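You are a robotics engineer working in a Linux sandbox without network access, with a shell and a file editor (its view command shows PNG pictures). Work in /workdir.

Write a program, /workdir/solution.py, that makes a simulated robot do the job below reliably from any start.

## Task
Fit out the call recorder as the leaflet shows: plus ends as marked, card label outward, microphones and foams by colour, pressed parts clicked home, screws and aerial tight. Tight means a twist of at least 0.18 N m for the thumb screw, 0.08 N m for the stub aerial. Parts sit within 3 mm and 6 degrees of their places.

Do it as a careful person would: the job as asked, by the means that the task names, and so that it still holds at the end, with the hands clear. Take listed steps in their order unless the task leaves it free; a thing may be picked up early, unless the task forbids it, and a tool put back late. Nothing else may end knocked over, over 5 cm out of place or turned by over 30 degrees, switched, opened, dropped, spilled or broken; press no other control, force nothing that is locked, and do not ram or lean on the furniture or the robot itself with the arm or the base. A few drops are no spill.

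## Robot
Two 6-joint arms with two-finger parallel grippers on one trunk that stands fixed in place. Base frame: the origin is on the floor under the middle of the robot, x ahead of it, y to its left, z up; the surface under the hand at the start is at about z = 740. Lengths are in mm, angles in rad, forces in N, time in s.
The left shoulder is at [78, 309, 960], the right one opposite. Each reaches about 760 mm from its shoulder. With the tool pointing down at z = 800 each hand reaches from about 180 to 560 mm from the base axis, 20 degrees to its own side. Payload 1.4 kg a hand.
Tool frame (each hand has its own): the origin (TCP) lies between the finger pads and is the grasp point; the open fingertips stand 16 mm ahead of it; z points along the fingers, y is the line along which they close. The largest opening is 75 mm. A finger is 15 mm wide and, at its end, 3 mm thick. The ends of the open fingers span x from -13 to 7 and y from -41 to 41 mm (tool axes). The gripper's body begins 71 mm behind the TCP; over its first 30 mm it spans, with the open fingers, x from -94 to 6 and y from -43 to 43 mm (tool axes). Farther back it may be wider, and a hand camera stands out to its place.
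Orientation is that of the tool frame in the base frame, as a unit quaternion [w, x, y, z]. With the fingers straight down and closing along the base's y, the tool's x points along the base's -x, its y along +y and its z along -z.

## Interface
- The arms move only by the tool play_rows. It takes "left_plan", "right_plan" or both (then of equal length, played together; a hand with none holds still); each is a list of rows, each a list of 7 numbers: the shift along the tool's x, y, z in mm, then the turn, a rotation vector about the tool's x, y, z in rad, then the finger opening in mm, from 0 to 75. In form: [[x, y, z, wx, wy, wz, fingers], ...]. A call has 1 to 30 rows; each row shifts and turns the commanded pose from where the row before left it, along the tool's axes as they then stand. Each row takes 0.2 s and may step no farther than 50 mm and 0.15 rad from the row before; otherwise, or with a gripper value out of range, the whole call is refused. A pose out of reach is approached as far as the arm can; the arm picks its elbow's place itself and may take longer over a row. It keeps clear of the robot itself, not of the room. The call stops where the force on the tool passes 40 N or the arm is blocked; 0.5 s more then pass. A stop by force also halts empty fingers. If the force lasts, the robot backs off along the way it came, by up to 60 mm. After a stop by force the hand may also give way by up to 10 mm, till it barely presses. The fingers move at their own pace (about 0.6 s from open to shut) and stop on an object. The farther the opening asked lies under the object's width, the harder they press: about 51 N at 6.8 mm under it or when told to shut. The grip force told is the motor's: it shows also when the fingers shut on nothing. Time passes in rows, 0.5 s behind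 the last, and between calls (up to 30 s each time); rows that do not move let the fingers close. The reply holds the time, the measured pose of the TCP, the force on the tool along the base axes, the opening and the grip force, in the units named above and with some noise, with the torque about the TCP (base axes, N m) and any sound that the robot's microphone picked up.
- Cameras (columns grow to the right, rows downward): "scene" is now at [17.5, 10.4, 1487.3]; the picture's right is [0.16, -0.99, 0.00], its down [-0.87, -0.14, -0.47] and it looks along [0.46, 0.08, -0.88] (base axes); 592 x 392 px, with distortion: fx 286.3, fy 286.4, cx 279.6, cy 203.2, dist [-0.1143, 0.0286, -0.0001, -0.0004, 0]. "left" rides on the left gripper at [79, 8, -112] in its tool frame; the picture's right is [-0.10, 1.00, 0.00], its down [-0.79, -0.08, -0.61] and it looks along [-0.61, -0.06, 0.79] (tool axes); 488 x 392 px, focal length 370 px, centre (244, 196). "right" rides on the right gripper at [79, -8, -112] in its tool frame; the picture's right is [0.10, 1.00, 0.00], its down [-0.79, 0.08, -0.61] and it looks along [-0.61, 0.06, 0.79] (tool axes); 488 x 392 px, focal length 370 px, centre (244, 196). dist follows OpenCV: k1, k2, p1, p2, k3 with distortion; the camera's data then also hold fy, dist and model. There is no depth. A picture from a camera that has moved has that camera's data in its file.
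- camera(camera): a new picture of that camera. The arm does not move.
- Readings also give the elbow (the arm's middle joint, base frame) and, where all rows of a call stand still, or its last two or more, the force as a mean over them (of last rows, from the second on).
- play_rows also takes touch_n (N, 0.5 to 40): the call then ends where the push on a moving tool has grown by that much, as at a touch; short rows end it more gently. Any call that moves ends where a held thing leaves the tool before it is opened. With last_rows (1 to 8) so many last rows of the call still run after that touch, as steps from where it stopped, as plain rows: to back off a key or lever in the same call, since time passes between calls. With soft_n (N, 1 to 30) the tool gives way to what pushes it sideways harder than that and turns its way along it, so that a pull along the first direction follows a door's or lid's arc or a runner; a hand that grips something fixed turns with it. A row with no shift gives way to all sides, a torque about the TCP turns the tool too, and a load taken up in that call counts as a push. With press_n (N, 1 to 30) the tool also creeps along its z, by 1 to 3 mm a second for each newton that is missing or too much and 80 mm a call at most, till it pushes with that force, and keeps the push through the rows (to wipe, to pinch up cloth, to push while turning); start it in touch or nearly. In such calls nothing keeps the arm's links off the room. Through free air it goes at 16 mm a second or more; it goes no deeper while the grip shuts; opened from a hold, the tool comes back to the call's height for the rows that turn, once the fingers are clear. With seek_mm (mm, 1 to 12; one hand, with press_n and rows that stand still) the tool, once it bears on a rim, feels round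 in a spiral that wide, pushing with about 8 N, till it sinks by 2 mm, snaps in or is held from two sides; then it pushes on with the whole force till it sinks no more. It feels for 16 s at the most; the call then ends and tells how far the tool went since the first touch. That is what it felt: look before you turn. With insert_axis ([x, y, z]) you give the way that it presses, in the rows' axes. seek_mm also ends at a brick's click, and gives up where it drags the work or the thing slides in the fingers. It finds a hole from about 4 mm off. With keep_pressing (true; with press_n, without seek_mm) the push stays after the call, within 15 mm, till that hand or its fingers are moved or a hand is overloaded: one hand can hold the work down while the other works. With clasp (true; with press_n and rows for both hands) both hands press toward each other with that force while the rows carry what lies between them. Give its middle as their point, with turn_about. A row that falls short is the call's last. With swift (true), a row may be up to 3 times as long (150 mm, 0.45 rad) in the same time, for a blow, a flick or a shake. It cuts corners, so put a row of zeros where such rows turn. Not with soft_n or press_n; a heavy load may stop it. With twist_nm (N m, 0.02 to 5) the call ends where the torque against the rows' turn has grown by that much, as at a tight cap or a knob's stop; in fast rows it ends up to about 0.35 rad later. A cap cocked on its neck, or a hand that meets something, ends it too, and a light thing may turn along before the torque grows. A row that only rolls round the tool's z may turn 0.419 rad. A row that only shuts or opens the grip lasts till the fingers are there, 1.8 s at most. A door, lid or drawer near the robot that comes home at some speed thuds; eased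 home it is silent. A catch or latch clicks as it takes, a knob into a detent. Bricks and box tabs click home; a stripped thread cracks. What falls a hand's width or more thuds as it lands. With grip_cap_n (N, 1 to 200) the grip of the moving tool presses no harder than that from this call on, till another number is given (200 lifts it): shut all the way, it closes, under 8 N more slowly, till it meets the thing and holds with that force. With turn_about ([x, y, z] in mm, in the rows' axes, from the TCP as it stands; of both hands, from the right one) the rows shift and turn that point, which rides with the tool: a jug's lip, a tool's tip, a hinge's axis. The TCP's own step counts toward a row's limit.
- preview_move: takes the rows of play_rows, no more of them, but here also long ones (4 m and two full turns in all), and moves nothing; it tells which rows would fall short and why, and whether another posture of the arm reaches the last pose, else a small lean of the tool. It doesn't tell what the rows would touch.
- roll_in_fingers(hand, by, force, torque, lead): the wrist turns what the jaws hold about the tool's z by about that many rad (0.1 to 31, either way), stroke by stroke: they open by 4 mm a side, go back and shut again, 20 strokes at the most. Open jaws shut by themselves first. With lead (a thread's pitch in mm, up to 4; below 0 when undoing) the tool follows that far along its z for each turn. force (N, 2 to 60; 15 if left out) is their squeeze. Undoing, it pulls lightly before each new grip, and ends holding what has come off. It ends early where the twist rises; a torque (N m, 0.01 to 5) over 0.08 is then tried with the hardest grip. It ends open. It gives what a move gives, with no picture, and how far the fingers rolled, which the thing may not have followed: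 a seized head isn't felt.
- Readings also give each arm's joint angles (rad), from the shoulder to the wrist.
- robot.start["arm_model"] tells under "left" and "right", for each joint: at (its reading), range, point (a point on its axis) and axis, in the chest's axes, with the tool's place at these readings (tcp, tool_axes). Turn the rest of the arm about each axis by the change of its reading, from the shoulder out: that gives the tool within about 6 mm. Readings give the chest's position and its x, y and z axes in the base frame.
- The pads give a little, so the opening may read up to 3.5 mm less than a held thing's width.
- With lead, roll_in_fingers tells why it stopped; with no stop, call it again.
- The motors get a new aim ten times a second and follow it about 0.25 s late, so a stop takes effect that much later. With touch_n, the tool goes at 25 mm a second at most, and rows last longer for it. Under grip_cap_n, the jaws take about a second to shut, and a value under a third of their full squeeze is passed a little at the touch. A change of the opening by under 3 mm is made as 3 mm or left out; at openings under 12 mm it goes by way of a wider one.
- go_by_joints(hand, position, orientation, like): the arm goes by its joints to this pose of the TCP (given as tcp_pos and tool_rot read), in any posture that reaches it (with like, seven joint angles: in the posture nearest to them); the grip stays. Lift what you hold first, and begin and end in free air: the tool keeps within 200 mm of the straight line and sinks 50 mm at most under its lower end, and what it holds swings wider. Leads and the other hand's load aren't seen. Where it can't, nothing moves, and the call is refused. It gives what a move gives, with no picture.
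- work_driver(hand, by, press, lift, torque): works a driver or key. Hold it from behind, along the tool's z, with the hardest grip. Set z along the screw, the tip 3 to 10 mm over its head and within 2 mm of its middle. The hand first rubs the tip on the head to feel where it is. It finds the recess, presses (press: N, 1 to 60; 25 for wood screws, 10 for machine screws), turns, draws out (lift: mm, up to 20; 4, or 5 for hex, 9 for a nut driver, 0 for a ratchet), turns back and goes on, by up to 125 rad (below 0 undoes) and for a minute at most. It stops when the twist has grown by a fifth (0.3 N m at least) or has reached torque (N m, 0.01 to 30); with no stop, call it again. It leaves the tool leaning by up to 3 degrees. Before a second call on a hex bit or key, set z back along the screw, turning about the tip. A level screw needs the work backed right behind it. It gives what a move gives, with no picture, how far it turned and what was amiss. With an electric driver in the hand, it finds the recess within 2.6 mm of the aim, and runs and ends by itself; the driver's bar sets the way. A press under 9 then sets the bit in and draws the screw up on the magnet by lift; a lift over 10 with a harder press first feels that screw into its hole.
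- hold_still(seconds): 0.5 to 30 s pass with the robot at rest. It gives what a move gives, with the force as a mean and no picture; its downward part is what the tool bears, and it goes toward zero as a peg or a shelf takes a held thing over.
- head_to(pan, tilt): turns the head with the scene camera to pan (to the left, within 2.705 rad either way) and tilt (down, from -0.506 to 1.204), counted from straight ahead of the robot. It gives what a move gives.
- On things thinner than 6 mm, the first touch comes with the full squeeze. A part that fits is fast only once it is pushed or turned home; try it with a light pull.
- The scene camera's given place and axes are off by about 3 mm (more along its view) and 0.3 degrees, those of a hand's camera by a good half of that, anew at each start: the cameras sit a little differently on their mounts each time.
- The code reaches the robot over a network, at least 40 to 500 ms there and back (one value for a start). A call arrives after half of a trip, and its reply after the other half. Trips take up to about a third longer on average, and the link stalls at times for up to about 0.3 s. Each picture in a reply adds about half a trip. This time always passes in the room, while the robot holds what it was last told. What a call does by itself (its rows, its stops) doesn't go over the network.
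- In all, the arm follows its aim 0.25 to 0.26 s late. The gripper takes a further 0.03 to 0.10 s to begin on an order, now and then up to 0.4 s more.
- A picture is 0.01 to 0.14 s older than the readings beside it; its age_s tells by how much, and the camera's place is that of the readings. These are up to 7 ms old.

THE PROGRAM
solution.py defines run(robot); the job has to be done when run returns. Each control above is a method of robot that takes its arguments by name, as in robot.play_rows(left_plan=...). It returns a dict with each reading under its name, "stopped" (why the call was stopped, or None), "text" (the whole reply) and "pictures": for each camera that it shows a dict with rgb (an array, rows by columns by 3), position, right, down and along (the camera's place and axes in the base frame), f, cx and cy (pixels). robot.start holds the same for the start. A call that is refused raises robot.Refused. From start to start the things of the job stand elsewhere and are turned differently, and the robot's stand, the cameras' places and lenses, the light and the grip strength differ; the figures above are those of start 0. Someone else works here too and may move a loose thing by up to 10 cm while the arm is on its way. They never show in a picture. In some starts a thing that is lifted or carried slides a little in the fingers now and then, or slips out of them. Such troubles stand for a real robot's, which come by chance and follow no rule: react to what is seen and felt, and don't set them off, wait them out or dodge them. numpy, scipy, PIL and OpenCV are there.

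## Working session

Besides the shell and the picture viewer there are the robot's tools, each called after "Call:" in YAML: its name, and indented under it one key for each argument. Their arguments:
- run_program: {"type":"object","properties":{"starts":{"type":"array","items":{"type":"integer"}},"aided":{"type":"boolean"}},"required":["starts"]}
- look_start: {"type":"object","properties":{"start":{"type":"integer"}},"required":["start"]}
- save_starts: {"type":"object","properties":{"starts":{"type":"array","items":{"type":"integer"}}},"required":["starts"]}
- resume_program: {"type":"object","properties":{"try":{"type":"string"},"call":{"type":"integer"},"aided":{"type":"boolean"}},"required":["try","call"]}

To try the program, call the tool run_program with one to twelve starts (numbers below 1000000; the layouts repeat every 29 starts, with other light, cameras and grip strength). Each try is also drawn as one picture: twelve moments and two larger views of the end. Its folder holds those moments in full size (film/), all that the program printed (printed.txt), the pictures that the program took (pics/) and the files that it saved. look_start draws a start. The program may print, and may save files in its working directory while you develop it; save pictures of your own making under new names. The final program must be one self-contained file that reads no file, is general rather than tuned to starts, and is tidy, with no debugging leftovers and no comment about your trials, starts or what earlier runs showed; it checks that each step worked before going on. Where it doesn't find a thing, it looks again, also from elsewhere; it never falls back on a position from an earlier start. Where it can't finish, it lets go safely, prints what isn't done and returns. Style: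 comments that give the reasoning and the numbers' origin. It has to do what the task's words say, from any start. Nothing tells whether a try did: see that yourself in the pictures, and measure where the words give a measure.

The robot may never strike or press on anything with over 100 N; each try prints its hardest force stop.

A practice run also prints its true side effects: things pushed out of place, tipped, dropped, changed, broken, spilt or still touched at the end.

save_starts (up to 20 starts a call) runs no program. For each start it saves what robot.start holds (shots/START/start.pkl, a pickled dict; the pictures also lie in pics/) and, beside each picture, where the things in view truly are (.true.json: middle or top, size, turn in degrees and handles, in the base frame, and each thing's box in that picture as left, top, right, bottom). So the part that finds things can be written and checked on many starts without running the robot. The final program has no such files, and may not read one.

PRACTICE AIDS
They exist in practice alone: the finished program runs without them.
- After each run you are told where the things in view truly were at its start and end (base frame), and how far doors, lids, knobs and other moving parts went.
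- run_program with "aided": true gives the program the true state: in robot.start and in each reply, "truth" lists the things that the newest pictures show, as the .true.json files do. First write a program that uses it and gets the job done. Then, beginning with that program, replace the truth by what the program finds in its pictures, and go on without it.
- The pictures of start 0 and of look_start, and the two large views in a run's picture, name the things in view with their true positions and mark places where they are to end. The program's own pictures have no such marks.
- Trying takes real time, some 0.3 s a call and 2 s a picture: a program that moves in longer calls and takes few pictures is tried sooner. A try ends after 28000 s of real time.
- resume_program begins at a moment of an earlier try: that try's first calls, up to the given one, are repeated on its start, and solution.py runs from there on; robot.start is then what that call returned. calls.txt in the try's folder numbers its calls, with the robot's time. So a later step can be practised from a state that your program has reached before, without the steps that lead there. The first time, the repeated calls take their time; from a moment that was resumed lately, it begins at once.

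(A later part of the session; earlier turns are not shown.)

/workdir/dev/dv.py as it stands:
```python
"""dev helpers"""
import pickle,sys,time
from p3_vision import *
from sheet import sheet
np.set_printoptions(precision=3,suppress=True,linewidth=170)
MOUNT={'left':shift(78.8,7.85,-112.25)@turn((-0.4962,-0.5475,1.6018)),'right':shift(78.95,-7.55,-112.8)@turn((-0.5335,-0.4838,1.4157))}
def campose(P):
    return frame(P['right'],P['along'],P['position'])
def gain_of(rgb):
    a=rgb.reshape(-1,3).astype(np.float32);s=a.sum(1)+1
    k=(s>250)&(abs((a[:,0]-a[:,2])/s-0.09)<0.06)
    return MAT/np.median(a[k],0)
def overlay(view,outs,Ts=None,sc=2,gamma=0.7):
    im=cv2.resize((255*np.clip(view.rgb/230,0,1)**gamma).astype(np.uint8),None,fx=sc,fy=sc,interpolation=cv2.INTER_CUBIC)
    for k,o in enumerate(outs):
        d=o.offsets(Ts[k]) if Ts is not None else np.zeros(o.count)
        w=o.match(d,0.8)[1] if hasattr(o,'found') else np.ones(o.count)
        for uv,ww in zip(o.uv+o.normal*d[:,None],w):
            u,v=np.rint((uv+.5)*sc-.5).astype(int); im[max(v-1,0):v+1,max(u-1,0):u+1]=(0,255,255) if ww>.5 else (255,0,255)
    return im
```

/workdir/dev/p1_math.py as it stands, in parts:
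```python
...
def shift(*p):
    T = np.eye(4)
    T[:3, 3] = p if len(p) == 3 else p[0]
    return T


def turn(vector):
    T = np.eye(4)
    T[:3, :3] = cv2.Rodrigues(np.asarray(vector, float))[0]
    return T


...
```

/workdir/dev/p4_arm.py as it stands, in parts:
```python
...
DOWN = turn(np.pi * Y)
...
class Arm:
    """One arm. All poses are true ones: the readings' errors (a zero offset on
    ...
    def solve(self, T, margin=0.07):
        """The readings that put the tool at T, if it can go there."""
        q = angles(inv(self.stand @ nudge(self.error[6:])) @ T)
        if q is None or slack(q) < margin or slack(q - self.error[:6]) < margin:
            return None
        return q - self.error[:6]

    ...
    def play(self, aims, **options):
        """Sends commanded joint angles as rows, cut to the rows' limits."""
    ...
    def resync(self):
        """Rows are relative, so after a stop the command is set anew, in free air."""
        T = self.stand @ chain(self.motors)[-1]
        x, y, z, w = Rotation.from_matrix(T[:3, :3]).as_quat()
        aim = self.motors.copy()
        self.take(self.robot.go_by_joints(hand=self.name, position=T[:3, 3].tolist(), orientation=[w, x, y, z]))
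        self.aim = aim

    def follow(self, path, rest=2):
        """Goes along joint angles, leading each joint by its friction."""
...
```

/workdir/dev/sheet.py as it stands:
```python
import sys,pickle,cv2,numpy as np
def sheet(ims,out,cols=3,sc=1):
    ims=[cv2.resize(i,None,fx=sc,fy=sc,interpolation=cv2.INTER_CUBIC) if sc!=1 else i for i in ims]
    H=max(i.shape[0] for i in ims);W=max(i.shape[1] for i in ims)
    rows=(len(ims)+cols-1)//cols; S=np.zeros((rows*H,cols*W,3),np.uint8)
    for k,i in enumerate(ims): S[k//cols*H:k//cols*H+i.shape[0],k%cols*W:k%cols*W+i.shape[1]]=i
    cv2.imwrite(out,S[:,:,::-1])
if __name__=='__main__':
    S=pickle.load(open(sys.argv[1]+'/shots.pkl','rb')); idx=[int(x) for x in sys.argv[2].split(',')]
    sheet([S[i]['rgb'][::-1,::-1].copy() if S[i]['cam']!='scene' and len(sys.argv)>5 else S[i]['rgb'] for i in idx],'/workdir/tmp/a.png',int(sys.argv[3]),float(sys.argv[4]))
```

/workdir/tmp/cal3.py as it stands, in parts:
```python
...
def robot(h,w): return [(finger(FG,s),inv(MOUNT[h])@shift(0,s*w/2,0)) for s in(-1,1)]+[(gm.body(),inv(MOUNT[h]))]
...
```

View /workdir/tmp/a.png

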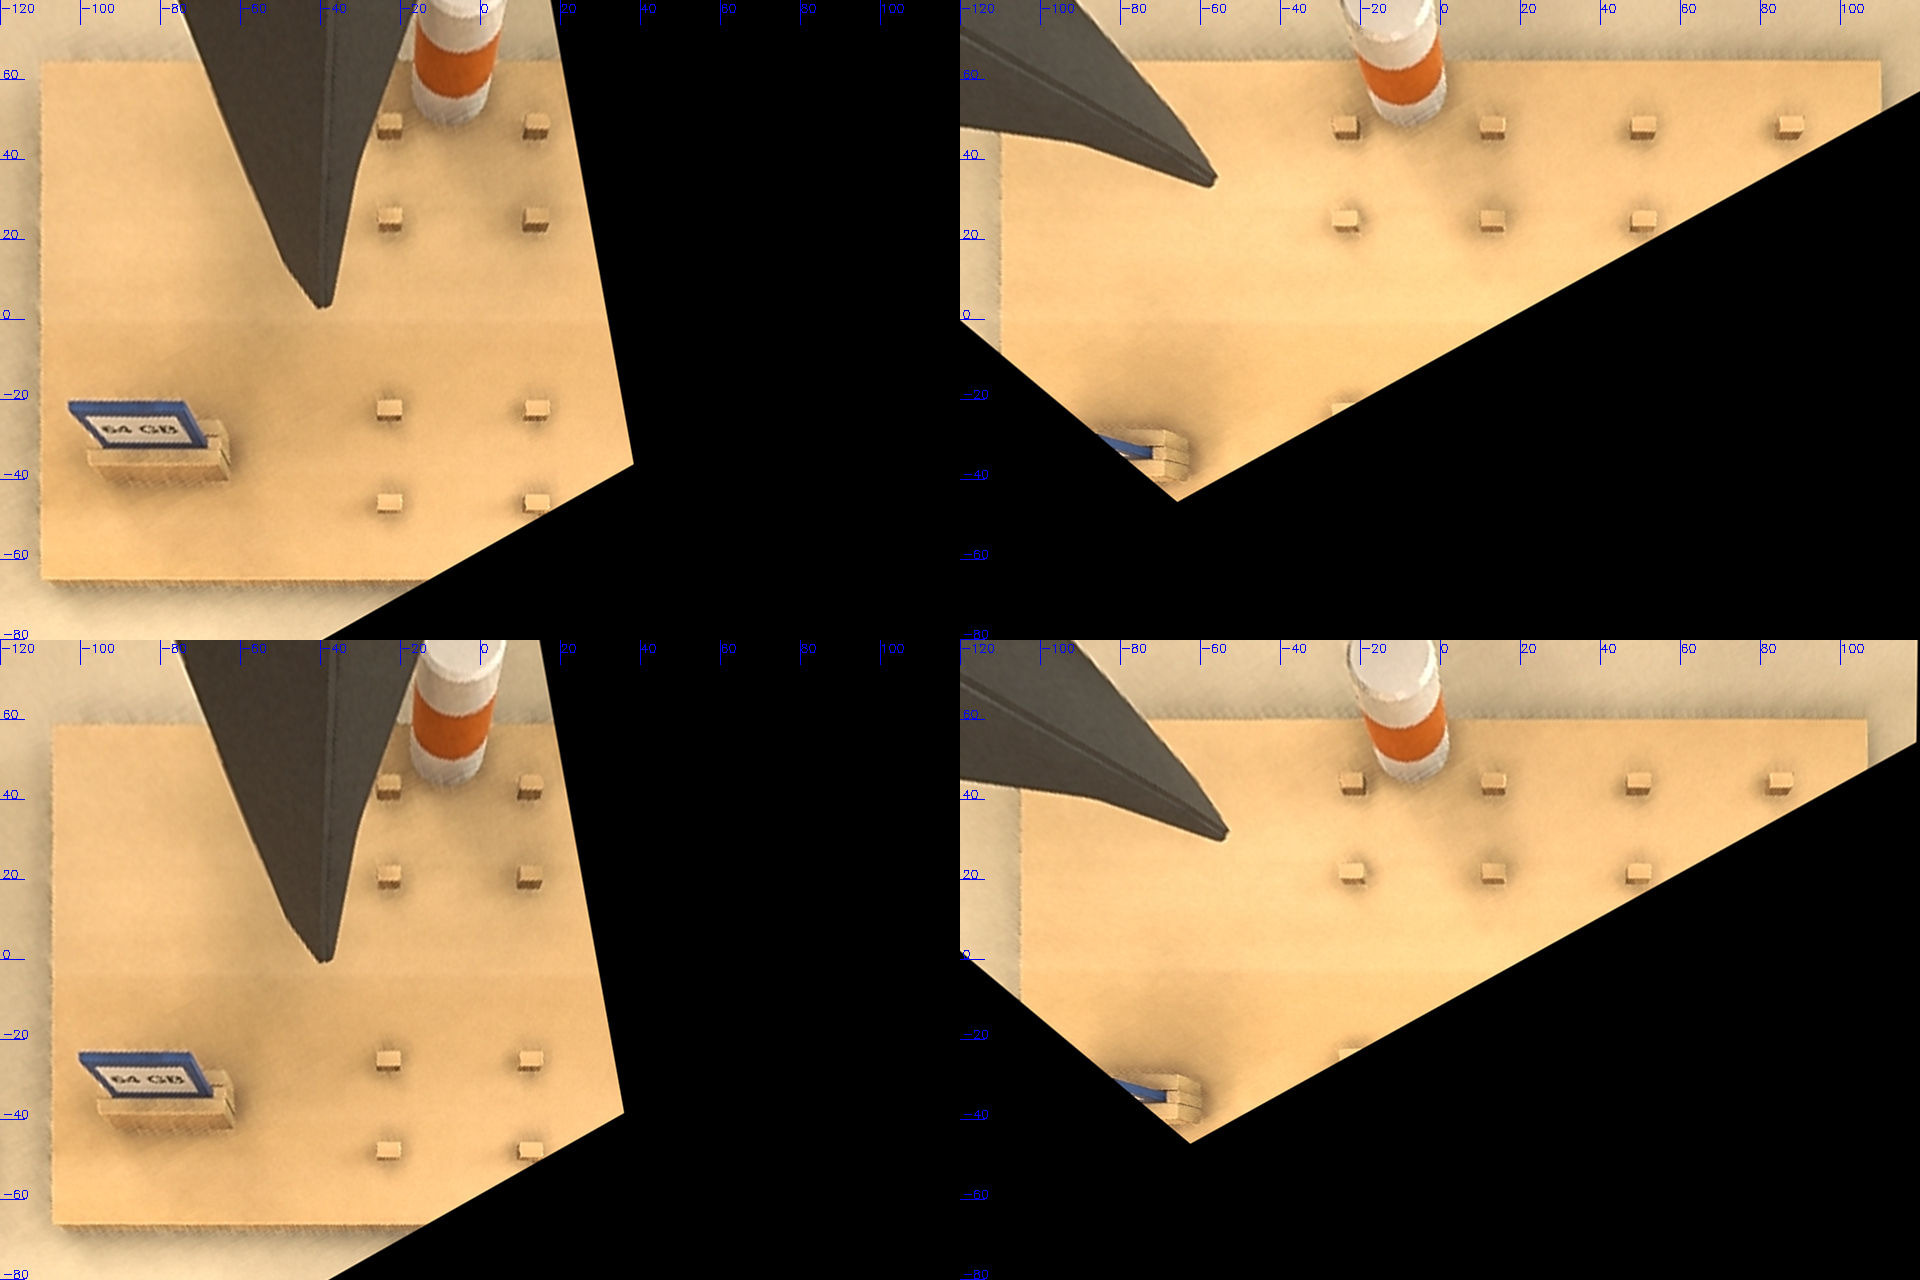

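View /workdir/tmp/b.png

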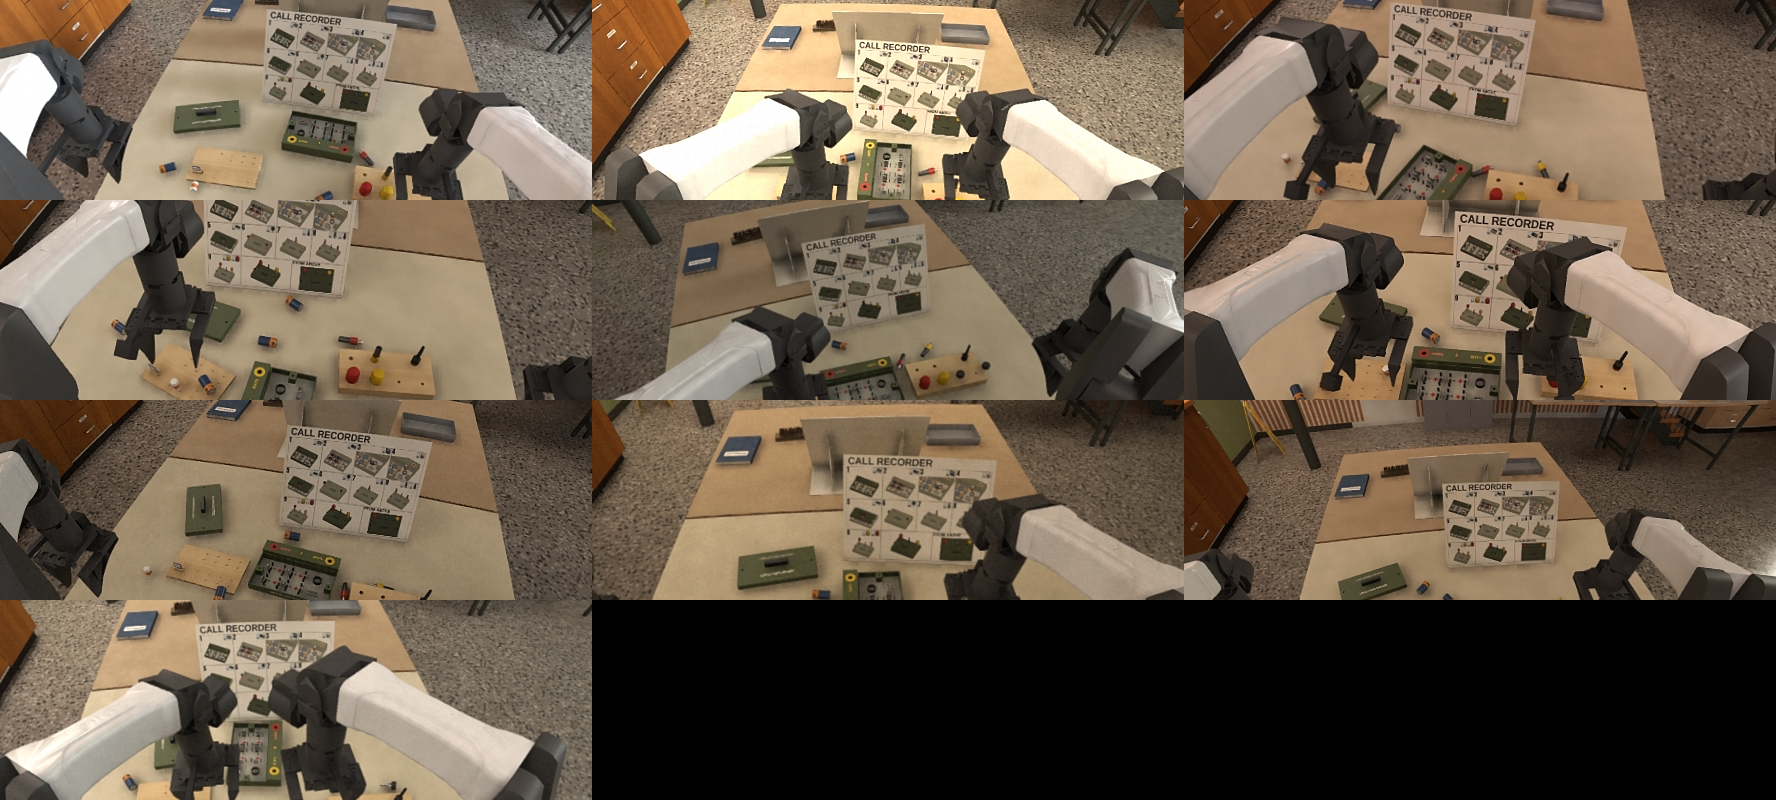

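```bash
cd /workdir; cat > solution.py <<'E'
import sys; sys.path.insert(0,'/workdir/dev')
from p4_arm import *
import pickle
def run(robot):
    A={h:Arm(robot,h) for h in('left','right')};shots=[];log=[]
    def shot(c,tag):
        r=robot.camera(camera=c);P=dict(r['pictures'][c]);P.update(cam=c,tag=tag,truth=r.get('truth'),q={h:a.q.copy() for h,a in A.items()},width={h:a.width for h,a in A.items()});shots.append(P)
    for a in A.values():
        a.resync();a.follow([a.solve(shift(130,a.side*560,1010)@turn(Z*a.side*1.3)@DOWN)])
    robot.head_to(pan=0,tilt=1.03);shot('scene','clear')
    for h,a in A.items():
        home=a.q.copy()
        a.follow([a.solve(shift(400,a.side*300,960)@turn(Z*a.side*1.2)@DOWN)],4);shot(h,'side')
        a.follow([a.solve(shift(400,a.side*60,900)@turn(Z*-a.side*.6)@turn(-Y*.5)@DOWN)],4);shot(h,'mid')
        if h=='left':
            for d in [1]*6+[-1]*14+[1]*14:
                a.play([a.aim+d*np.array([2.5,6,5,5,5,5])*1e-3]*2);log.append(np.r_[a.reply['t'],a.aim,a.motors,a.force])
            a.play([a.aim]*10);log.append(np.r_[a.reply['t'],a.aim,a.motors,a.force])
        a.follow([home])
    pickle.dump(shots,open('shots.pkl','wb'));np.save('log.npy',log)
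E
```

```text
(no output)
```

Call:
run_program:
  starts: [29,32,34,36,38,41,43,46,49,52,54,56]
  aided: true

```text
start 29: the program ran to its end; ended at 88 s after 51 calls; force stops 0; side effects: none; picture: runs/009_start29/film.png
truly, at the start (base frame, mm): recorder case middle [685.0, -21.0, 764.0], turned 86.0 degrees; drier canister middle [427.0, 339.0, 749.0], turned 90.0 degrees; recorder lid middle [714.0, 382.0, 760.0], turned -74.0 degrees; recorder cell middle [358.0, 112.0, 753.0], turned 44.0 degrees; recorder cell middle [480.0, 444.0, 753.0], turned 117.0 degrees; recorder cell middle [281.0, 269.0, 753.0], turned 139.0 degrees; recorder cell middle [448.0, -53.0, 753.0], turned 129.0 degrees; memory card middle [480.0, 343.0, 765.0], turned -90.0 degrees; thumb screw middle [332.0, -227.0, 753.0], turned 68.0 degrees; thumb screw middle [266.0, -215.0, 749.0], turned 66.0 degrees; stub aerial middle [535.0, -334.0, 804.0], turned -93.0 degrees; red microphone middle [622.0, -176.0, 750.0], turned 161.0 degrees; yellow microphone middle [537.0, -229.0, 790.0], turned -93.0 degrees; red foam windshield middle [477.0, -166.0, 790.0], turned -93.0 degrees; yellow foam windshield middle [474.0, -226.0, 790.0], turned -93.0 degrees; drilled block middle [506.0, -258.0, 759.0], turned -93.0 degrees
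truly, at the end (base frame, mm): recorder case middle [685.0, -21.0, 764.0], turned 86.0 degrees; drier canister middle [427.0, 339.0, 749.0], turned 90.0 degrees; recorder lid middle [714.0, 382.0, 760.0], turned -74.0 degrees; recorder cell middle [358.0, 112.0, 753.0], turned 44.0 degrees; recorder cell middle [480.0, 444.0, 753.0], turned 117.0 degrees; recorder cell middle [281.0, 269.0, 753.0], turned 139.0 degrees; recorder cell middle [448.0, -53.0, 753.0], turned 129.0 degrees; memory card middle [480.0, 343.0, 765.0], turned -90.0 degrees; thumb screw middle [332.0, -227.0, 753.0], turned 68.0 degrees; thumb screw middle [266.0, -215.0, 749.0], turned 66.0 degrees; stub aerial middle [535.0, -334.0, 804.0], turned -93.0 degrees; red microphone middle [622.0, -176.0, 750.0], turned 161.0 degrees; yellow microphone middle [537.0, -229.0, 790.0], turned -93.0 degrees; red foam windshield middle [477.0, -166.0, 790.0], turned -93.0 degrees; yellow foam windshield middle [474.0, -226.0, 790.0], turned -93.0 degrees

start 32: the program ran to its end; ended at 72 s after 51 calls; force stops 0; side effects: none; picture: runs/009_start32/film.png
truly, at the start (base frame, mm): recorder case middle [616.0, -14.0, 764.0], turned -2.0 degrees; drier canister middle [335.0, 231.0, 755.0], turned -17.0 degrees; recorder lid middle [687.0, 356.0, 760.0], turned -86.0 degrees; recorder cell middle [669.0, 116.0, 753.0], turned 109.0 degrees; recorder cell middle [346.0, 338.0, 753.0], turned 67.0 degrees; recorder cell middle [381.0, 149.0, 753.0], turned -126.0 degrees; recorder cell middle [371.0, 20.0, 753.0], turned -25.0 degrees; thumb screw middle [397.0, -175.0, 752.0], turned -153.0 degrees; thumb screw middle [379.0, -263.0, 752.0], turned -145.0 degrees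; stub aerial middle [550.0, -323.0, 804.0], turned -85.0 degrees; red microphone middle [623.0, -151.0, 750.0], turned 44.0 degrees; yellow microphone middle [539.0, -218.0, 790.0], turned -85.0 degrees; red foam windshield middle [471.0, -164.0, 790.0], turned -85.0 degrees; yellow foam windshield middle [476.0, -223.0, 790.0], turned -85.0 degrees; cell board middle [523.0, 222.0, 750.0], turned -88.0 degrees; drilled block middle [511.0, -251.0, 759.0], turned -85.0 degrees
truly, at the end (base frame, mm): recorder case middle [616.0, -14.0, 764.0], turned -2.0 degrees; drier canister middle [335.0, 231.0, 755.0], turned -17.0 degrees; recorder lid middle [687.0, 356.0, 760.0], turned -86.0 degrees; recorder cell middle [669.0, 116.0, 753.0], turned 109.0 degrees; recorder cell middle [346.0, 338.0, 753.0], turned 67.0 degrees; recorder cell middle [381.0, 149.0, 753.0], turned -126.0 degrees; recorder cell middle [371.0, 20.0, 753.0], turned -25.0 degrees; memory card middle [485.0, 299.0, 765.0], turned -88.0 degrees; thumb screw middle [397.0, -175.0, 752.0], turned -153.0 degrees; thumb screw middle [379.0, -263.0, 752.0], turned -145.0 degrees; stub aerial middle [550.0, -323.0, 804.0], turned -85.0 degrees; red microphone middle [623.0, -151.0, 750.0], turned 44.0 degrees; yellow microphone middle [539.0, -218.0, 790.0], turned -85.0 degrees; red foam windshield middle [471.0, -164.0, 790.0], turned -85.0 degrees; yellow foam windshield middle [476.0, -223.0, 790.0], turned -85.0 degrees

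start 34: the program ran to its end; ended at 71 s after 51 calls; force stops 0; side effects: none; picture: runs/009_start34/film.png
truly, at the start (base frame, mm): recorder case middle [694.0, 59.0, 764.0], turned 28.0 degrees; drier canister middle [475.0, 329.0, 755.0], turned -108.0 degrees; recorder lid middle [777.0, 362.0, 760.0], turned -179.0 degrees; recorder cell middle [341.0, 329.0, 753.0], turned -57.0 degrees; recorder cell middle [395.0, 102.0, 753.0], turned -84.0 degrees; recorder cell middle [525.0, 326.0, 762.0], turned -47.0 degrees; recorder cell middle [435.0, 13.0, 753.0], turned -20.0 degrees; memory card middle [544.0, 394.0, 765.0], turned -93.0 degrees; thumb screw middle [477.0, -243.0, 770.0], turned -104.0 degrees; thumb screw middle [473.0, -362.0, 752.0], turned -111.0 degrees; stub aerial middle [526.0, -302.0, 804.0], turned -104.0 degrees; red microphone middle [719.0, -120.0, 750.0], turned -79.0 degrees; yellow microphone middle [669.0, -234.0, 750.0], turned -134.0 degrees; red foam windshield middle [503.0, -126.0, 790.0], turned -104.0 degrees; yellow foam windshield middle [489.0, -184.0, 790.0], turned -104.0 degrees; cell board middle [576.0, 314.0, 750.0], turned -93.0 degrees
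truly, at the end (base frame, mm): recorder case middle [694.0, 59.0, 764.0], turned 28.0 degrees; drier canister middle [475.0, 329.0, 755.0], turned -108.0 degrees; recorder lid middle [777.0, 362.0, 760.0], turned -179.0 degrees; recorder cell middle [341.0, 329.0, 753.0], turned -57.0 degrees; recorder cell middle [395.0, 102.0, 753.0], turned -84.0 degrees; recorder cell middle [525.0, 326.0, 762.0], turned -47.0 degrees; recorder cell middle [435.0, 13.0, 753.0], turned -20.0 degrees; memory card middle [544.0, 394.0, 765.0], turned -93.0 degrees; thumb screw middle [477.0, -243.0, 770.0], turned -104.0 degrees; thumb screw middle [473.0, -362.0, 752.0], turned -111.0 degrees; stub aerial middle [526.0, -302.0, 804.0], turned -104.0 degrees; red microphone middle [719.0, -120.0, 750.0], turned -79.0 degrees; yellow microphone middle [669.0, -234.0, 750.0], turned -134.0 degrees; red foam windshield middle [503.0, -126.0, 790.0], turned -104.0 degrees; yellow foam windshield middle [489.0, -184.0, 790.0], turned -104.0 degrees

start 36: the program ran to its end; ended at 83 s after 51 calls; force stops 0; side effects: none; picture: runs/009_start36/film.png
truly, at the start (base frame, mm): recorder case middle [384.0, 74.0, 764.0], turned 7.0 degrees; drier canister middle [627.0, 126.0, 755.0], turned -93.0 degrees; recorder lid middle [741.0, 408.0, 760.0], turned -120.0 degrees; recorder cell middle [573.0, 225.0, 753.0], turned 134.0 degrees; recorder cell middle [366.0, 236.0, 753.0], turned -25.0 degrees; recorder cell middle [629.0, 50.0, 753.0], turned 154.0 degrees; recorder cell middle [310.0, 338.0, 753.0], turned -174.0 degrees; memory card middle [494.0, 482.0, 765.0], turned -94.0 degrees; thumb screw middle [315.0, -160.0, 749.0], turned 16.0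 degrees; thumb screw middle [455.0, -348.0, 752.0], turned -146.0 degrees; stub aerial middle [564.0, -245.0, 804.0], turned -91.0 degrees; red microphone middle [631.0, -48.0, 750.0], turned -84.0 degrees; yellow microphone middle [622.0, -174.0, 750.0], turned -12.0 degrees; red foam windshield middle [501.0, -79.0, 790.0], turned -91.0 degrees; yellow foam windshield middle [500.0, -139.0, 790.0], turned -91.0 degrees; cell board middle [524.0, 402.0, 750.0], turned -94.0 degrees
truly, at the end (base frame, mm): recorder case middle [384.0, 74.0, 764.0], turned 7.0 degrees; drier canister middle [627.0, 126.0, 755.0], turned -93.0 degrees; recorder lid middle [741.0, 408.0, 760.0], turned -120.0 degrees; recorder cell middle [573.0, 225.0, 753.0], turned 134.0 degrees; recorder cell middle [366.0, 236.0, 753.0], turned -25.0 degrees; recorder cell middle [629.0, 50.0, 753.0], turned 154.0 degrees; recorder cell middle [310.0, 338.0, 753.0], turned -174.0 degrees; memory card middle [494.0, 482.0, 765.0], turned -94.0 degrees; thumb screw middle [315.0, -160.0, 749.0], turned 16.0 degrees; thumb screw middle [455.0, -348.0, 752.0], turned -146.0 degrees; stub aerial middle [564.0, -245.0, 804.0], turned -91.0 degrees; red microphone middle [631.0, -48.0, 750.0], turned -84.0 degrees; yellow microphone middle [622.0, -174.0, 750.0], turned -12.0 degrees; red foam windshield middle [501.0, -79.0, 790.0], turned -91.0 degrees; yellow foam windshield middle [500.0, -139.0, 790.0], turned -91.0 degrees

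start 38: the program ran to its end; ended at 70 s after 51 calls; force stops 0; side effects: none; picture: runs/009_start38/film.png
truly, at the start (base frame, mm): recorder case middle [372.0, 74.0, 764.0], turned -6.0 degrees; drier canister middle [408.0, 331.0, 764.0], turned 166.0 degrees; recorder lid middle [653.0, 345.0, 760.0], turned -106.0 degrees; recorder cell middle [580.0, 124.0, 753.0], turned -95.0 degrees; recorder cell middle [419.0, 251.0, 762.0], turned -138.0 degrees; recorder cell middle [728.0, 70.0, 753.0], turned 55.0 degrees; recorder cell middle [577.0, 555.0, 753.0], turned 59.0 degrees; memory card middle [444.0, 400.0, 765.0], turned -112.0 degrees; thumb screw middle [281.0, -156.0, 753.0], turned -146.0 degrees; thumb screw middle [371.0, -271.0, 753.0], turned -120.0 degrees; stub aerial middle [554.0, -265.0, 804.0], turned -87.0 degrees; red microphone middle [618.0, -99.0, 750.0], turned 19.0 degrees; yellow microphone middle [547.0, -160.0, 790.0], turned -87.0 degrees; red foam windshield middle [481.0, -103.0, 790.0], turned -87.0 degrees; yellow foam windshield middle [484.0, -163.0, 790.0], turned -87.0 degrees; cell board middle [446.0, 315.0, 750.0], turned -112.0 degrees
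truly, at the end (base frame, mm): recorder case middle [372.0, 74.0, 764.0], turned -6.0 degrees; drier canister middle [408.0, 331.0, 764.0], turned 166.0 degrees; recorder lid middle [653.0, 345.0, 760.0], turned -106.0 degrees; recorder cell middle [580.0, 124.0, 753.0], turned -95.0 degrees; recorder cell middle [419.0, 251.0, 762.0], turned -138.0 degrees; recorder cell middle [728.0, 70.0, 753.0], turned 55.0 degrees; recorder cell middle [577.0, 555.0, 753.0], turned 59.0 degrees; memory card middle [444.0, 400.0, 765.0], turned -112.0 degrees; thumb screw middle [281.0, -156.0, 753.0], turned -146.0 degrees; thumb screw middle [371.0, -271.0, 753.0], turned -120.0 degrees; stub aerial middle [554.0, -265.0, 804.0], turned -87.0 degrees; red microphone middle [618.0, -99.0, 750.0], turned 19.0 degrees; yellow microphone middle [547.0, -160.0, 790.0], turned -87.0 degrees; red foam windshield middle [481.0, -103.0, 790.0], turned -87.0 degrees; yellow foam windshield middle [484.0, -163.0, 790.0], turned -87.0 degrees

start 41: the program ran to its end; ended at 78 s after 51 calls; force stops 0; side effects: none; picture: runs/009_start41/film.png
truly, at the start (base frame, mm): recorder case middle [485.0, -133.0, 764.0], turned -92.0 degrees; drier canister middle [379.0, 113.0, 755.0], turned -132.0 degrees; recorder lid middle [667.0, 158.0, 760.0], turned -101.0 degrees; recorder cell middle [520.0, 215.0, 762.0], turned -120.0 degrees; recorder cell middle [678.0, -111.0, 753.0], turned -124.0 degrees; recorder cell middle [291.0, -63.0, 753.0], turned 51.0 degrees; recorder cell middle [328.0, -164.0, 753.0], turned 110.0 degrees; memory card middle [449.0, 196.0, 765.0], turned -92.0 degrees; thumb screw middle [424.0, -436.0, 770.0], turned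 -92.0 degrees; thumb screw middle [430.0, -530.0, 770.0], turned -27.0 degrees; stub aerial middle [484.0, -483.0, 804.0], turned -92.0 degrees; red microphone middle [551.0, -290.0, 750.0], turned -121.0 degrees; yellow microphone middle [573.0, -392.0, 750.0], turned 64.0 degrees; red foam windshield middle [426.0, -316.0, 790.0], turned -92.0 degrees; yellow foam windshield middle [424.0, -376.0, 790.0], turned -92.0 degrees; drilled block middle [455.0, -407.0, 759.0], turned -92.0 degrees
truly, at the end (base frame, mm): recorder case middle [485.0, -133.0, 764.0], turned -92.0 degrees; drier canister middle [379.0, 113.0, 755.0], turned -132.0 degrees; recorder lid middle [667.0, 158.0, 760.0], turned -101.0 degrees; recorder cell middle [520.0, 215.0, 762.0], turned -120.0 degrees; recorder cell middle [678.0, -111.0, 753.0], turned -124.0 degrees; recorder cell middle [291.0, -63.0, 753.0], turned 51.0 degrees; recorder cell middle [328.0, -164.0, 753.0], turned 110.0 degrees; memory card middle [449.0, 196.0, 765.0], turned -92.0 degrees; thumb screw middle [424.0, -436.0, 770.0], turned -92.0 degrees; thumb screw middle [430.0, -530.0, 770.0], turned -27.0 degrees; stub aerial middle [484.0, -483.0, 804.0], turned -92.0 degrees; red microphone middle [551.0, -290.0, 750.0], turned -121.0 degrees; yellow microphone middle [573.0, -392.0, 750.0], turned 64.0 degrees; red foam windshield middle [426.0, -316.0, 790.0], turned -92.0 degrees; yellow foam windshield middle [424.0, -376.0, 790.0], turned -92.0 degrees; drilled block middle [455.0, -407.0, 759.0], turned -92.0 degrees

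start 43: the program ran to its end; ended at 74 s after 51 calls; force stops 0; side effects: none; picture: runs/009_start43/film.png
truly, at the start (base frame, mm): recorder case middle [629.0, -104.0, 764.0], turned -115.0 degrees; drier canister middle [536.0, 172.0, 764.0], turned -19.0 degrees; recorder lid middle [665.0, 196.0, 760.0], turned -104.0 degrees; recorder cell middle [352.0, -38.0, 753.0], turned 53.0 degrees; recorder cell middle [318.0, 176.0, 753.0], turned 5.0 degrees; recorder cell middle [404.0, -112.0, 753.0], turned -40.0 degrees; recorder cell middle [344.0, 225.0, 753.0], turned 170.0 degrees; memory card middle [439.0, 241.0, 765.0], turned -92.0 degrees; thumb screw middle [246.0, -327.0, 753.0], turned -125.0 degrees; thumb screw middle [387.0, -479.0, 752.0], turned 162.0 degrees; stub aerial middle [500.0, -455.0, 804.0], turned -84.0 degrees; red microphone middle [580.0, -296.0, 750.0], turned -121.0 degrees; yellow microphone middle [544.0, -411.0, 750.0], turned 2.0 degrees; red foam windshield middle [418.0, -298.0, 790.0], turned -84.0 degrees; yellow foam windshield middle [424.0, -358.0, 790.0], turned -84.0 degrees; cell board middle [472.0, 162.0, 750.0], turned -92.0 degrees
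truly, at the end (base frame, mm): recorder case middle [629.0, -104.0, 764.0], turned -115.0 degrees; drier canister middle [536.0, 172.0, 764.0], turned -19.0 degrees; recorder lid middle [665.0, 196.0, 760.0], turned -104.0 degrees; recorder cell middle [352.0, -38.0, 753.0], turned 53.0 degrees; recorder cell middle [318.0, 176.0, 753.0], turned 5.0 degrees; recorder cell middle [404.0, -112.0, 753.0], turned -40.0 degrees; recorder cell middle [344.0, 225.0, 753.0], turned 170.0 degrees; memory card middle [439.0, 241.0, 765.0], turned -92.0 degrees; thumb screw middle [246.0, -327.0, 753.0], turned -125.0 degrees; thumb screw middle [387.0, -479.0, 752.0], turned 162.0 degrees; stub aerial middle [500.0, -455.0, 804.0], turned -84.0 degrees; red microphone middle [580.0, -296.0, 750.0], turned -121.0 degrees; yellow microphone middle [544.0, -411.0, 750.0], turned 2.0 degrees; red foam windshield middle [418.0, -298.0, 790.0], turned -84.0 degrees; yellow foam windshield middle [424.0, -358.0, 790.0], turned -84.0 degrees

start 46: the program ran to its end; ended at 70 s after 51 calls; force stops 0; side effects: none; picture: runs/009_start46/film.png
truly, at the start (base frame, mm): recorder case middle [408.0, -202.0, 764.0], turned 161.0 degrees; drier canister middle [278.0, 47.0, 755.0], turned 167.0 degrees; recorder lid middle [683.0, 171.0, 760.0], turned 92.0 degrees; recorder cell middle [713.0, -27.0, 753.0], turned 110.0 degrees; recorder cell middle [688.0, -259.0, 753.0], turned -15.0 degrees; recorder cell middle [553.0, 109.0, 762.0], turned 142.0 degrees; recorder cell middle [441.0, 216.0, 753.0], turned 30.0 degrees; memory card middle [475.0, 124.0, 765.0], turned -89.0 degrees; thumb screw middle [414.0, -497.0, 752.0], turned 134.0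 degrees; thumb screw middle [343.0, -599.0, 752.0], turned -159.0 degrees; red microphone middle [592.0, -351.0, 750.0], turned -10.0 degrees; yellow microphone middle [596.0, -482.0, 750.0], turned 8.0 degrees; red foam windshield middle [468.0, -374.0, 790.0], turned -93.0 degrees; yellow foam windshield middle [465.0, -434.0, 790.0], turned -93.0 degrees; drilled block middle [497.0, -465.0, 759.0], turned -93.0 degrees; cell board middle [511.0, 47.0, 750.0], turned -89.0 degrees
truly, at the end (base frame, mm): recorder case middle [408.0, -202.0, 764.0], turned 161.0 degrees; drier canister middle [278.0, 47.0, 755.0], turned 167.0 degrees; recorder lid middle [683.0, 171.0, 760.0], turned 92.0 degrees; recorder cell middle [713.0, -27.0, 753.0], turned 110.0 degrees; recorder cell middle [688.0, -259.0, 753.0], turned -15.0 degrees; recorder cell middle [553.0, 109.0, 762.0], turned 142.0 degrees; recorder cell middle [441.0, 216.0, 753.0], turned 30.0 degrees; memory card middle [475.0, 124.0, 765.0], turned -89.0 degrees; thumb screw middle [414.0, -497.0, 752.0], turned 134.0 degrees; thumb screw middle [343.0, -599.0, 752.0], turned -159.0 degrees; stub aerial middle [525.0, -542.0, 804.0], turned -93.0 degrees; red microphone middle [592.0, -351.0, 750.0], turned -10.0 degrees; yellow microphone middle [596.0, -482.0, 750.0], turned 8.0 degrees; red foam windshield middle [468.0, -374.0, 790.0], turned -93.0 degrees; yellow foam windshield middle [465.0, -434.0, 790.0], turned -93.0 degrees

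start 49: the program ran to its end; ended at 81 s after 51 calls; force stops 0; side effects: none; picture: runs/009_start49/film.png
truly, at the start (base frame, mm): recorder case middle [528.0, 95.0, 764.0], turned -79.0 degrees; drier canister middle [705.0, 384.0, 755.0], turned 105.0 degrees; recorder lid middle [723.0, 233.0, 760.0], turned 85.0 degrees; recorder cell middle [614.0, 299.0, 753.0], turned -101.0 degrees; recorder cell middle [367.0, 193.0, 753.0], turned -28.0 degrees; recorder cell middle [550.0, 543.0, 753.0], turned -22.0 degrees; recorder cell middle [349.0, 283.0, 753.0], turned 83.0 degrees; memory card middle [480.0, 443.0, 765.0], turned -90.0 degrees; thumb screw middle [339.0, -73.0, 749.0], turned -135.0 degrees; thumb screw middle [379.0, -305.0, 752.0], turned -130.0 degrees; stub aerial middle [546.0, -283.0, 804.0], turned -83.0 degrees; red microphone middle [628.0, -105.0, 750.0], turned 77.0 degrees; yellow microphone middle [531.0, -179.0, 790.0], turned -83.0 degrees; red foam windshield middle [462.0, -127.0, 790.0], turned -83.0 degrees; yellow foam windshield middle [469.0, -186.0, 790.0], turned -83.0 degrees; cell board middle [515.0, 365.0, 750.0], turned -90.0 degrees
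truly, at the end (base frame, mm): recorder case middle [528.0, 95.0, 764.0], turned -79.0 degrees; drier canister middle [705.0, 384.0, 755.0], turned 105.0 degrees; recorder lid middle [723.0, 233.0, 760.0], turned 85.0 degrees; recorder cell middle [614.0, 299.0, 753.0], turned -101.0 degrees; recorder cell middle [367.0, 193.0, 753.0], turned -28.0 degrees; recorder cell middle [550.0, 543.0, 753.0], turned -22.0 degrees; recorder cell middle [349.0, 283.0, 753.0], turned 83.0 degrees; memory card middle [480.0, 443.0, 765.0], turned -90.0 degrees; thumb screw middle [339.0, -73.0, 749.0], turned -135.0 degrees; thumb screw middle [379.0, -305.0, 752.0], turned -130.0 degrees; stub aerial middle [546.0, -283.0, 804.0], turned -83.0 degrees; red microphone middle [628.0, -105.0, 750.0], turned 77.0 degrees; yellow microphone middle [531.0, -179.0, 790.0], turned -83.0 degrees; red foam windshield middle [462.0, -127.0, 790.0], turned -83.0 degrees; yellow foam windshield middle [469.0, -186.0, 790.0], turned -83.0 degrees

start 52: the program ran to its end; ended at 80 s after 51 calls; force stops 0; side effects: none; picture: runs/009_start52/film.png
truly, at the start (base frame, mm): recorder case middle [472.0, -55.0, 764.0], turned -89.0 degrees; drier canister middle [356.0, 312.0, 749.0], turned 71.0 degrees; recorder lid middle [699.0, 265.0, 760.0], turned -4.0 degrees; recorder cell middle [477.0, 282.0, 762.0], turned -130.0 degrees; recorder cell middle [331.0, 47.0, 753.0], turned -143.0 degrees; recorder cell middle [359.0, 407.0, 753.0], turned -89.0 degrees; recorder cell middle [614.0, -24.0, 753.0], turned 94.0 degrees; memory card middle [414.0, 302.0, 765.0], turned -108.0 degrees; thumb screw middle [332.0, -301.0, 753.0], turned 131.0 degrees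; thumb screw middle [372.0, -468.0, 753.0], turned -100.0 degrees; stub aerial middle [513.0, -394.0, 804.0], turned -91.0 degrees; red microphone middle [568.0, -260.0, 750.0], turned -3.0 degrees; yellow microphone middle [609.0, -323.0, 750.0], turned 107.0 degrees; red foam windshield middle [451.0, -228.0, 790.0], turned -91.0 degrees; yellow foam windshield middle [450.0, -288.0, 790.0], turned -91.0 degrees; cell board middle [422.0, 217.0, 750.0], turned -108.0 degrees
truly, at the end (base frame, mm): recorder case middle [472.0, -55.0, 764.0], turned -89.0 degrees; drier canister middle [356.0, 312.0, 749.0], turned 71.0 degrees; recorder lid middle [699.0, 265.0, 760.0], turned -4.0 degrees; recorder cell middle [477.0, 282.0, 762.0], turned -130.0 degrees; recorder cell middle [331.0, 47.0, 753.0], turned -143.0 degrees; recorder cell middle [359.0, 407.0, 753.0], turned -89.0 degrees; recorder cell middle [614.0, -24.0, 753.0], turned 94.0 degrees; memory card middle [414.0, 302.0, 765.0], turned -108.0 degrees; thumb screw middle [332.0, -301.0, 753.0], turned 131.0 degrees; thumb screw middle [372.0, -468.0, 753.0], turned -100.0 degrees; stub aerial middle [513.0, -394.0, 804.0], turned -91.0 degrees; red microphone middle [568.0, -260.0, 750.0], turned -3.0 degrees; yellow microphone middle [609.0, -323.0, 750.0], turned 107.0 degrees; red foam windshield middle [451.0, -228.0, 790.0], turned -91.0 degrees; yellow foam windshield middle [450.0, -288.0, 790.0], turned -91.0 degrees

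start 54: the program ran to its end; ended at 69 s after 51 calls; force stops 0; side effects: none; picture: runs/009_start54/film.png
truly, at the start (base frame, mm): recorder case middle [435.0, -179.0, 764.0], turned -164.0 degrees; drier canister middle [353.0, -17.0, 755.0], turned -98.0 degrees; recorder lid middle [696.0, -199.0, 760.0], turned -80.0 degrees; recorder cell middle [607.0, 212.0, 753.0], turned 174.0 degrees; recorder cell middle [684.0, 83.0, 753.0], turned -95.0 degrees; recorder cell middle [600.0, 130.0, 753.0], turned -35.0 degrees; recorder cell middle [723.0, -14.0, 753.0], turned 161.0 degrees; memory card middle [448.0, 176.0, 765.0], turned -88.0 degrees; thumb screw middle [422.0, -487.0, 770.0], turned -98.0 degrees; thumb screw middle [414.0, -547.0, 770.0], turned -98.0 degrees; stub aerial middle [478.0, -540.0, 804.0], turned -98.0 degrees; red microphone middle [683.0, -374.0, 750.0], turned -57.0 degrees; yellow microphone middle [548.0, -421.0, 750.0], turned -11.0 degrees; red foam windshield middle [435.0, -368.0, 790.0], turned -98.0 degrees; yellow foam windshield middle [427.0, -427.0, 790.0], turned -98.0 degrees; drilled block middle [456.0, -462.0, 759.0], turned -98.0 degrees
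truly, at the end (base frame, mm): recorder case middle [435.0, -179.0, 764.0], turned -164.0 degrees; drier canister middle [353.0, -17.0, 755.0], turned -98.0 degrees; recorder lid middle [696.0, -199.0, 760.0], turned -80.0 degrees; recorder cell middle [607.0, 212.0, 753.0], turned 174.0 degrees; recorder cell middle [684.0, 83.0, 753.0], turned -95.0 degrees; recorder cell middle [600.0, 130.0, 753.0], turned -35.0 degrees; recorder cell middle [723.0, -14.0, 753.0], turned 161.0 degrees; memory card middle [448.0, 176.0, 765.0], turned -88.0 degrees; thumb screw middle [422.0, -487.0, 770.0], turned -98.0 degrees; thumb screw middle [414.0, -547.0, 770.0], turned -98.0 degrees; stub aerial middle [478.0, -540.0, 804.0], turned -98.0 degrees; red microphone middle [683.0, -374.0, 750.0], turned -57.0 degrees; yellow microphone middle [548.0, -421.0, 750.0], turned -11.0 degrees; red foam windshield middle [435.0, -368.0, 790.0], turned -98.0 degrees; yellow foam windshield middle [427.0, -427.0, 790.0], turned -98.0 degrees; drilled block middle [456.0, -462.0, 759.0], turned -98.0 degrees

start 56: the program ran to its end; ended at 72 s after 51 calls; force stops 0; side effects: none; picture: runs/009_start56/film.png
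truly, at the start (base frame, mm): recorder case middle [608.0, 15.0, 764.0], turned 174.0 degrees; drier canister middle [390.0, 63.0, 755.0], turned 39.0 degrees; recorder lid middle [698.0, 281.0, 760.0], turned -174.0 degrees; recorder cell middle [277.0, 167.0, 753.0], turned -10.0 degrees; recorder cell middle [296.0, 329.0, 753.0], turned -163.0 degrees; recorder cell middle [358.0, 199.0, 753.0], turned -71.0 degrees; recorder cell middle [534.0, 402.0, 753.0], turned 34.0 degrees; memory card middle [430.0, 343.0, 765.0], turned -90.0 degrees; thumb screw middle [332.0, -327.0, 770.0], turned -91.0 degrees; thumb screw middle [459.0, -372.0, 749.0], turned 71.0 degrees; stub aerial middle [393.0, -373.0, 804.0], turned -91.0 degrees; red microphone middle [450.0, -244.0, 750.0], turned -61.0 degrees; red foam windshield middle [331.0, -207.0, 790.0], turned -91.0 degrees; yellow foam windshield middle [330.0, -267.0, 790.0], turned -91.0 degrees; drilled block middle [363.0, -298.0, 759.0], turned -91.0 degrees; cell board middle [465.0, 265.0, 750.0], turned -90.0 degrees
truly, at the end (base frame, mm): recorder case middle [608.0, 15.0, 764.0], turned 174.0 degrees; drier canister middle [390.0, 63.0, 755.0], turned 39.0 degrees; recorder lid middle [698.0, 281.0, 760.0], turned -174.0 degrees; recorder cell middle [277.0, 167.0, 753.0], turned -10.0 degrees; recorder cell middle [296.0, 329.0, 753.0], turned -163.0 degrees; recorder cell middle [358.0, 199.0, 753.0], turned -71.0 degrees; recorder cell middle [534.0, 402.0, 753.0], turned 34.0 degrees; memory card middle [430.0, 343.0, 765.0], turned -90.0 degrees; thumb screw middle [332.0, -327.0, 770.0], turned -91.0 degrees; thumb screw middle [459.0, -372.0, 749.0], turned 71.0 degrees; stub aerial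 middle [393.0, -373.0, 804.0], turned -91.0 degrees; red microphone middle [450.0, -244.0, 750.0], turned -61.0 degrees; yellow microphone middle [573.0, -276.0, 750.0], turned -98.0 degrees; red foam windshield middle [331.0, -207.0, 790.0], turned -91.0 degrees; yellow foam windshield middle [330.0, -267.0, 790.0], turned -91.0 degrees; drilled block middle [363.0, -298.0, 759.0], turned -91.0 degrees
```

```bash
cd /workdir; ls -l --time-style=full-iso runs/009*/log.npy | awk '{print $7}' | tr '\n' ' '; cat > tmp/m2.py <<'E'
import sys,glob; sys.path.insert(0,'/workdir/dev')
from dv import *
np.set_printoptions(precision=1)
R=sorted(glob.glob('runs/009*'))
for r in R:
    L=np.load(r+'/log.npy');lag=(L[:,1:7]-L[:,7:13])*1e3
    print(r[-2:],'-',lag[19],'+',lag[33],'creep',lag[33]-lag[34],'dt',round(L[5,0]-L[4,0],2))
L=np.load(R[1]+'/log.npy');print(np.c_[(L[:,1:7]-L[:,7:13]),np.diff(L[:,7:13],axis=0,prepend=L[:1,7:13])][4:]*1e3)
sheet([pickle.load(open(r+'/shots.pkl','rb'))[0]['rgb'] for r in R],'tmp/a.png',3)
E
python3 tmp/m2.py
```

```text
18:45:37.924545014 18:44:57.053107791 18:44:08.144769469 18:45:01.563028287 18:44:08.610997342 18:44:16.482409472 18:44:14.008230883 18:44:54.387883654 18:45:32.295452108 18:45:01.770436675 18:45:28.372554312 18:45:31.271155785 29 - [ -6.6 -21.6 -22.8 -17.7 -11.1  -9. ] + [ 3.7 20.6 11.7 14.3 10.  11. ] creep [ 0.2  1.5  0.7 -0.   0.1 -0. ] dt 1.3
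32 - [ -4.6 -21.7 -23.  -13.8 -11.1  -9. ] + [ 5.1 19.4  7.3 10.4 11.8  7.1] creep [1.3 0.2 0.3 0.2 1.7 0.1] dt 1.0
34 - [ -4.7 -24.8 -19.3 -16.  -13.2  -9. ] + [ 3.4 24.3  2.  21.1 15.9 11. ] creep [ 0.4  0.5  0.4  2.1  0.1 -0. ] dt 1.0
36 - [ -4.8 -22.2 -21.3 -11.9 -13.2 -12. ] + [ 7.2 22.1  8.7 19.  11.8  9. ] creep [-0.1  3.1  0.1  3.   1.9  2. ] dt 1.2
38 - [ -5.  -17.9 -25.9 -15.7  -9.3  -9.9] + [ 3.9 19.2  9.  19.3 12.1 13. ] creep [ 0.1 -0.1  1.8 -0.1  0.1 -0. ] dt 1.0
41 - [ -3.8 -26.9 -17.2 -18.9 -11.2 -12. ] + [ 5.3 21.2  7.1 16.4 11.8 11. ] creep [ 1.4  2.   0.2  2.2 -0.2  0.1] dt 1.1
43 - [ -8.8 -26.8 -13.9 -17.6 -14.2  -9. ] + [ 7.  15.3 19.2 10.4  8.7  4.1] creep [ 1.5  0.4  0.5  0.2 -0.2  0.1] dt 1.0
46 - [ -5.1 -18.4 -16.6 -19.  -11.3  -6.9] + [ 3.1 21.9  8.7 17.1 11.8  7.1] creep [-0.2 -0.1  1.7 -0.2  1.9  0. ] dt 0.9
49 - [ -4.9 -20.4 -17.7 -14.1 -11.2  -9.9] + [ 9.  20.6  8.6 17.2  8.7  9.1] creep [ 1.5  1.7 -0.   0.2 -0.2  0.1] dt 1.2
52 - [ -4.5 -24.8 -12.2 -15.9  -9.1  -9. ] + [ 7.1 10.3 13.9 16.1  8.7  9.1] creep [-0.1  0.2 -0.   1.9  2.   0. ] dt 1.2
54 - [ -8.6 -25.2 -17.3 -20.8  -7.1  -7. ] + [10.6 19.3 12.1 16.3  8.9  6. ] creep [ 0.2  0.2  0.3  0.2  0.1 -0. ] dt 1.0
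56 - [ -8.7 -26.6 -13.7 -17.6  -9.2  -7. ] + [ 5.3 20.9 10.9 17.3 11.8 11. ] creep [0.4 0.3 2.5 0.2 0.2 2. ] dt 1.0
[[  4.9   6.1   4.   12.3  10.9   8.    1.7  -0.2   6.8  -0.1   2.9   7. ]
 [  3.1  10.3   9.1  12.2  11.7   9.1   4.3   1.8  -0.1   5.    4.1   4. ]
 [  0.9   5.7   3.6   7.1   4.9   4.   -0.4  -1.4   0.5   0.1   1.8   0. ]
 [  0.2  -0.1  -1.2   2.2  -0.2  -1.   -1.7  -0.1  -0.2  -0.1   0.1  -0. ]
 [ -2.1  -6.2  -4.7  -3.1  -3.1  -4.   -0.3   0.1  -1.6   0.3  -2.1  -2. ]
 [ -2.5 -12.1  -9.3  -7.8  -8.1  -9.   -2.1  -0.1  -0.4  -0.3  -0.    0. ]
 [ -3.3 -17.7 -13.9 -12.7 -13.2 -12.   -1.7  -0.4  -0.4  -0.1   0.1  -2. ]
 [ -4.5 -22.4 -18.5 -13.9 -14.1 -10.   -1.4  -1.4  -0.3  -3.8  -4.2  -7. ]
 [ -3.3 -24.8 -19.4 -16.1 -14.2 -10.   -3.7  -3.5  -4.1  -2.8  -4.9  -5. ]
 [ -5.5 -26.  -17.3 -18.9  -9.1  -8.   -0.3  -4.8  -7.1  -2.2 -10.1  -7. ]
 [ -8.2 -19.3 -20.7  -8.1  -5.2  -6.    0.2 -12.7  -1.7 -15.8  -8.9  -7. ]
 [ -8.7 -21.8 -22.1  -7.9  -7.2  -8.   -2.   -3.5  -3.5  -5.2  -3.   -3. ]
 [ -8.4 -22.9 -22.1 -12.8  -8.3  -8.9  -2.8  -4.9  -5.1  -0.1  -3.9  -4. ]
 [ -6.5 -23.8 -15.9 -15.7  -8.1 -11.   -4.4  -5.1 -11.2  -2.1  -5.2  -3. ]
 [ -8.  -22.9 -19.3 -16.   -8.1  -9.   -1.   -6.9  -1.5  -4.6  -5.   -7. ]
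 [ -4.6 -21.7 -23.  -13.8 -11.1  -9.   -5.8  -7.1  -1.3  -7.2  -1.9  -5. ]
 [ -2.2 -16.  -16.4  -9.   -6.2  -4.    0.1   0.3  -1.7   0.2   0.   -0. ]
 [ -1.9  -9.8 -12.9  -3.7   0.7   0.1   2.2  -0.2   1.5  -0.3  -1.9   1. ]
 [ -1.1  -3.7  -8.    1.2   3.9   5.    1.7  -0.1   0.1   0.1   1.9   0. ]
 [  3.1   2.1  -3.2   6.1   3.7   8.1  -1.7   0.2   0.2   0.1   5.1   2. ]
 [  1.9   7.2   2.   11.2   8.9  11.    3.7   1.   -0.2  -0.1  -0.1   2. ]
 [  4.9  13.    6.7  14.1   5.1   9.   -0.4   0.2   0.3   2.2   8.8   7. ]
 [  6.   19.1   4.9  16.2   7.9   7.    1.4  -0.1   6.8   2.9   2.2   7. ]
 [  5.9  18.3  10.   14.2  11.6   7.1   2.6   6.8  -0.1   7.    1.3   4.9]
 [  6.8  18.2  12.1   6.4   7.8   8.    1.5   6.1   2.8  12.8   8.8   4.1]
 [  7.2  19.4  13.   11.2   5.8  10.    2.1   4.8   4.1   0.2   7.1   3. ]
 [  6.8  18.   10.9  16.2   8.8  10.    3.    7.3   7.1  -0.1   2.    5. ]
 [  3.9  20.7   8.6  16.1  12.7  10.1   5.4   3.3   7.3   5.1   1.1   5. ]
 [  6.7  13.3  13.1   5.3   6.8   8.   -0.3  13.5   0.5  15.8  10.9   7. ]
 [  5.1  19.4   7.3  10.4  11.8   7.1   4.1  -0.1  10.8  -0.1   0.    6. ]
 [  3.8  19.2   7.   10.3  10.    7.    1.3   0.2   0.3   0.2   1.7   0.1]]
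```

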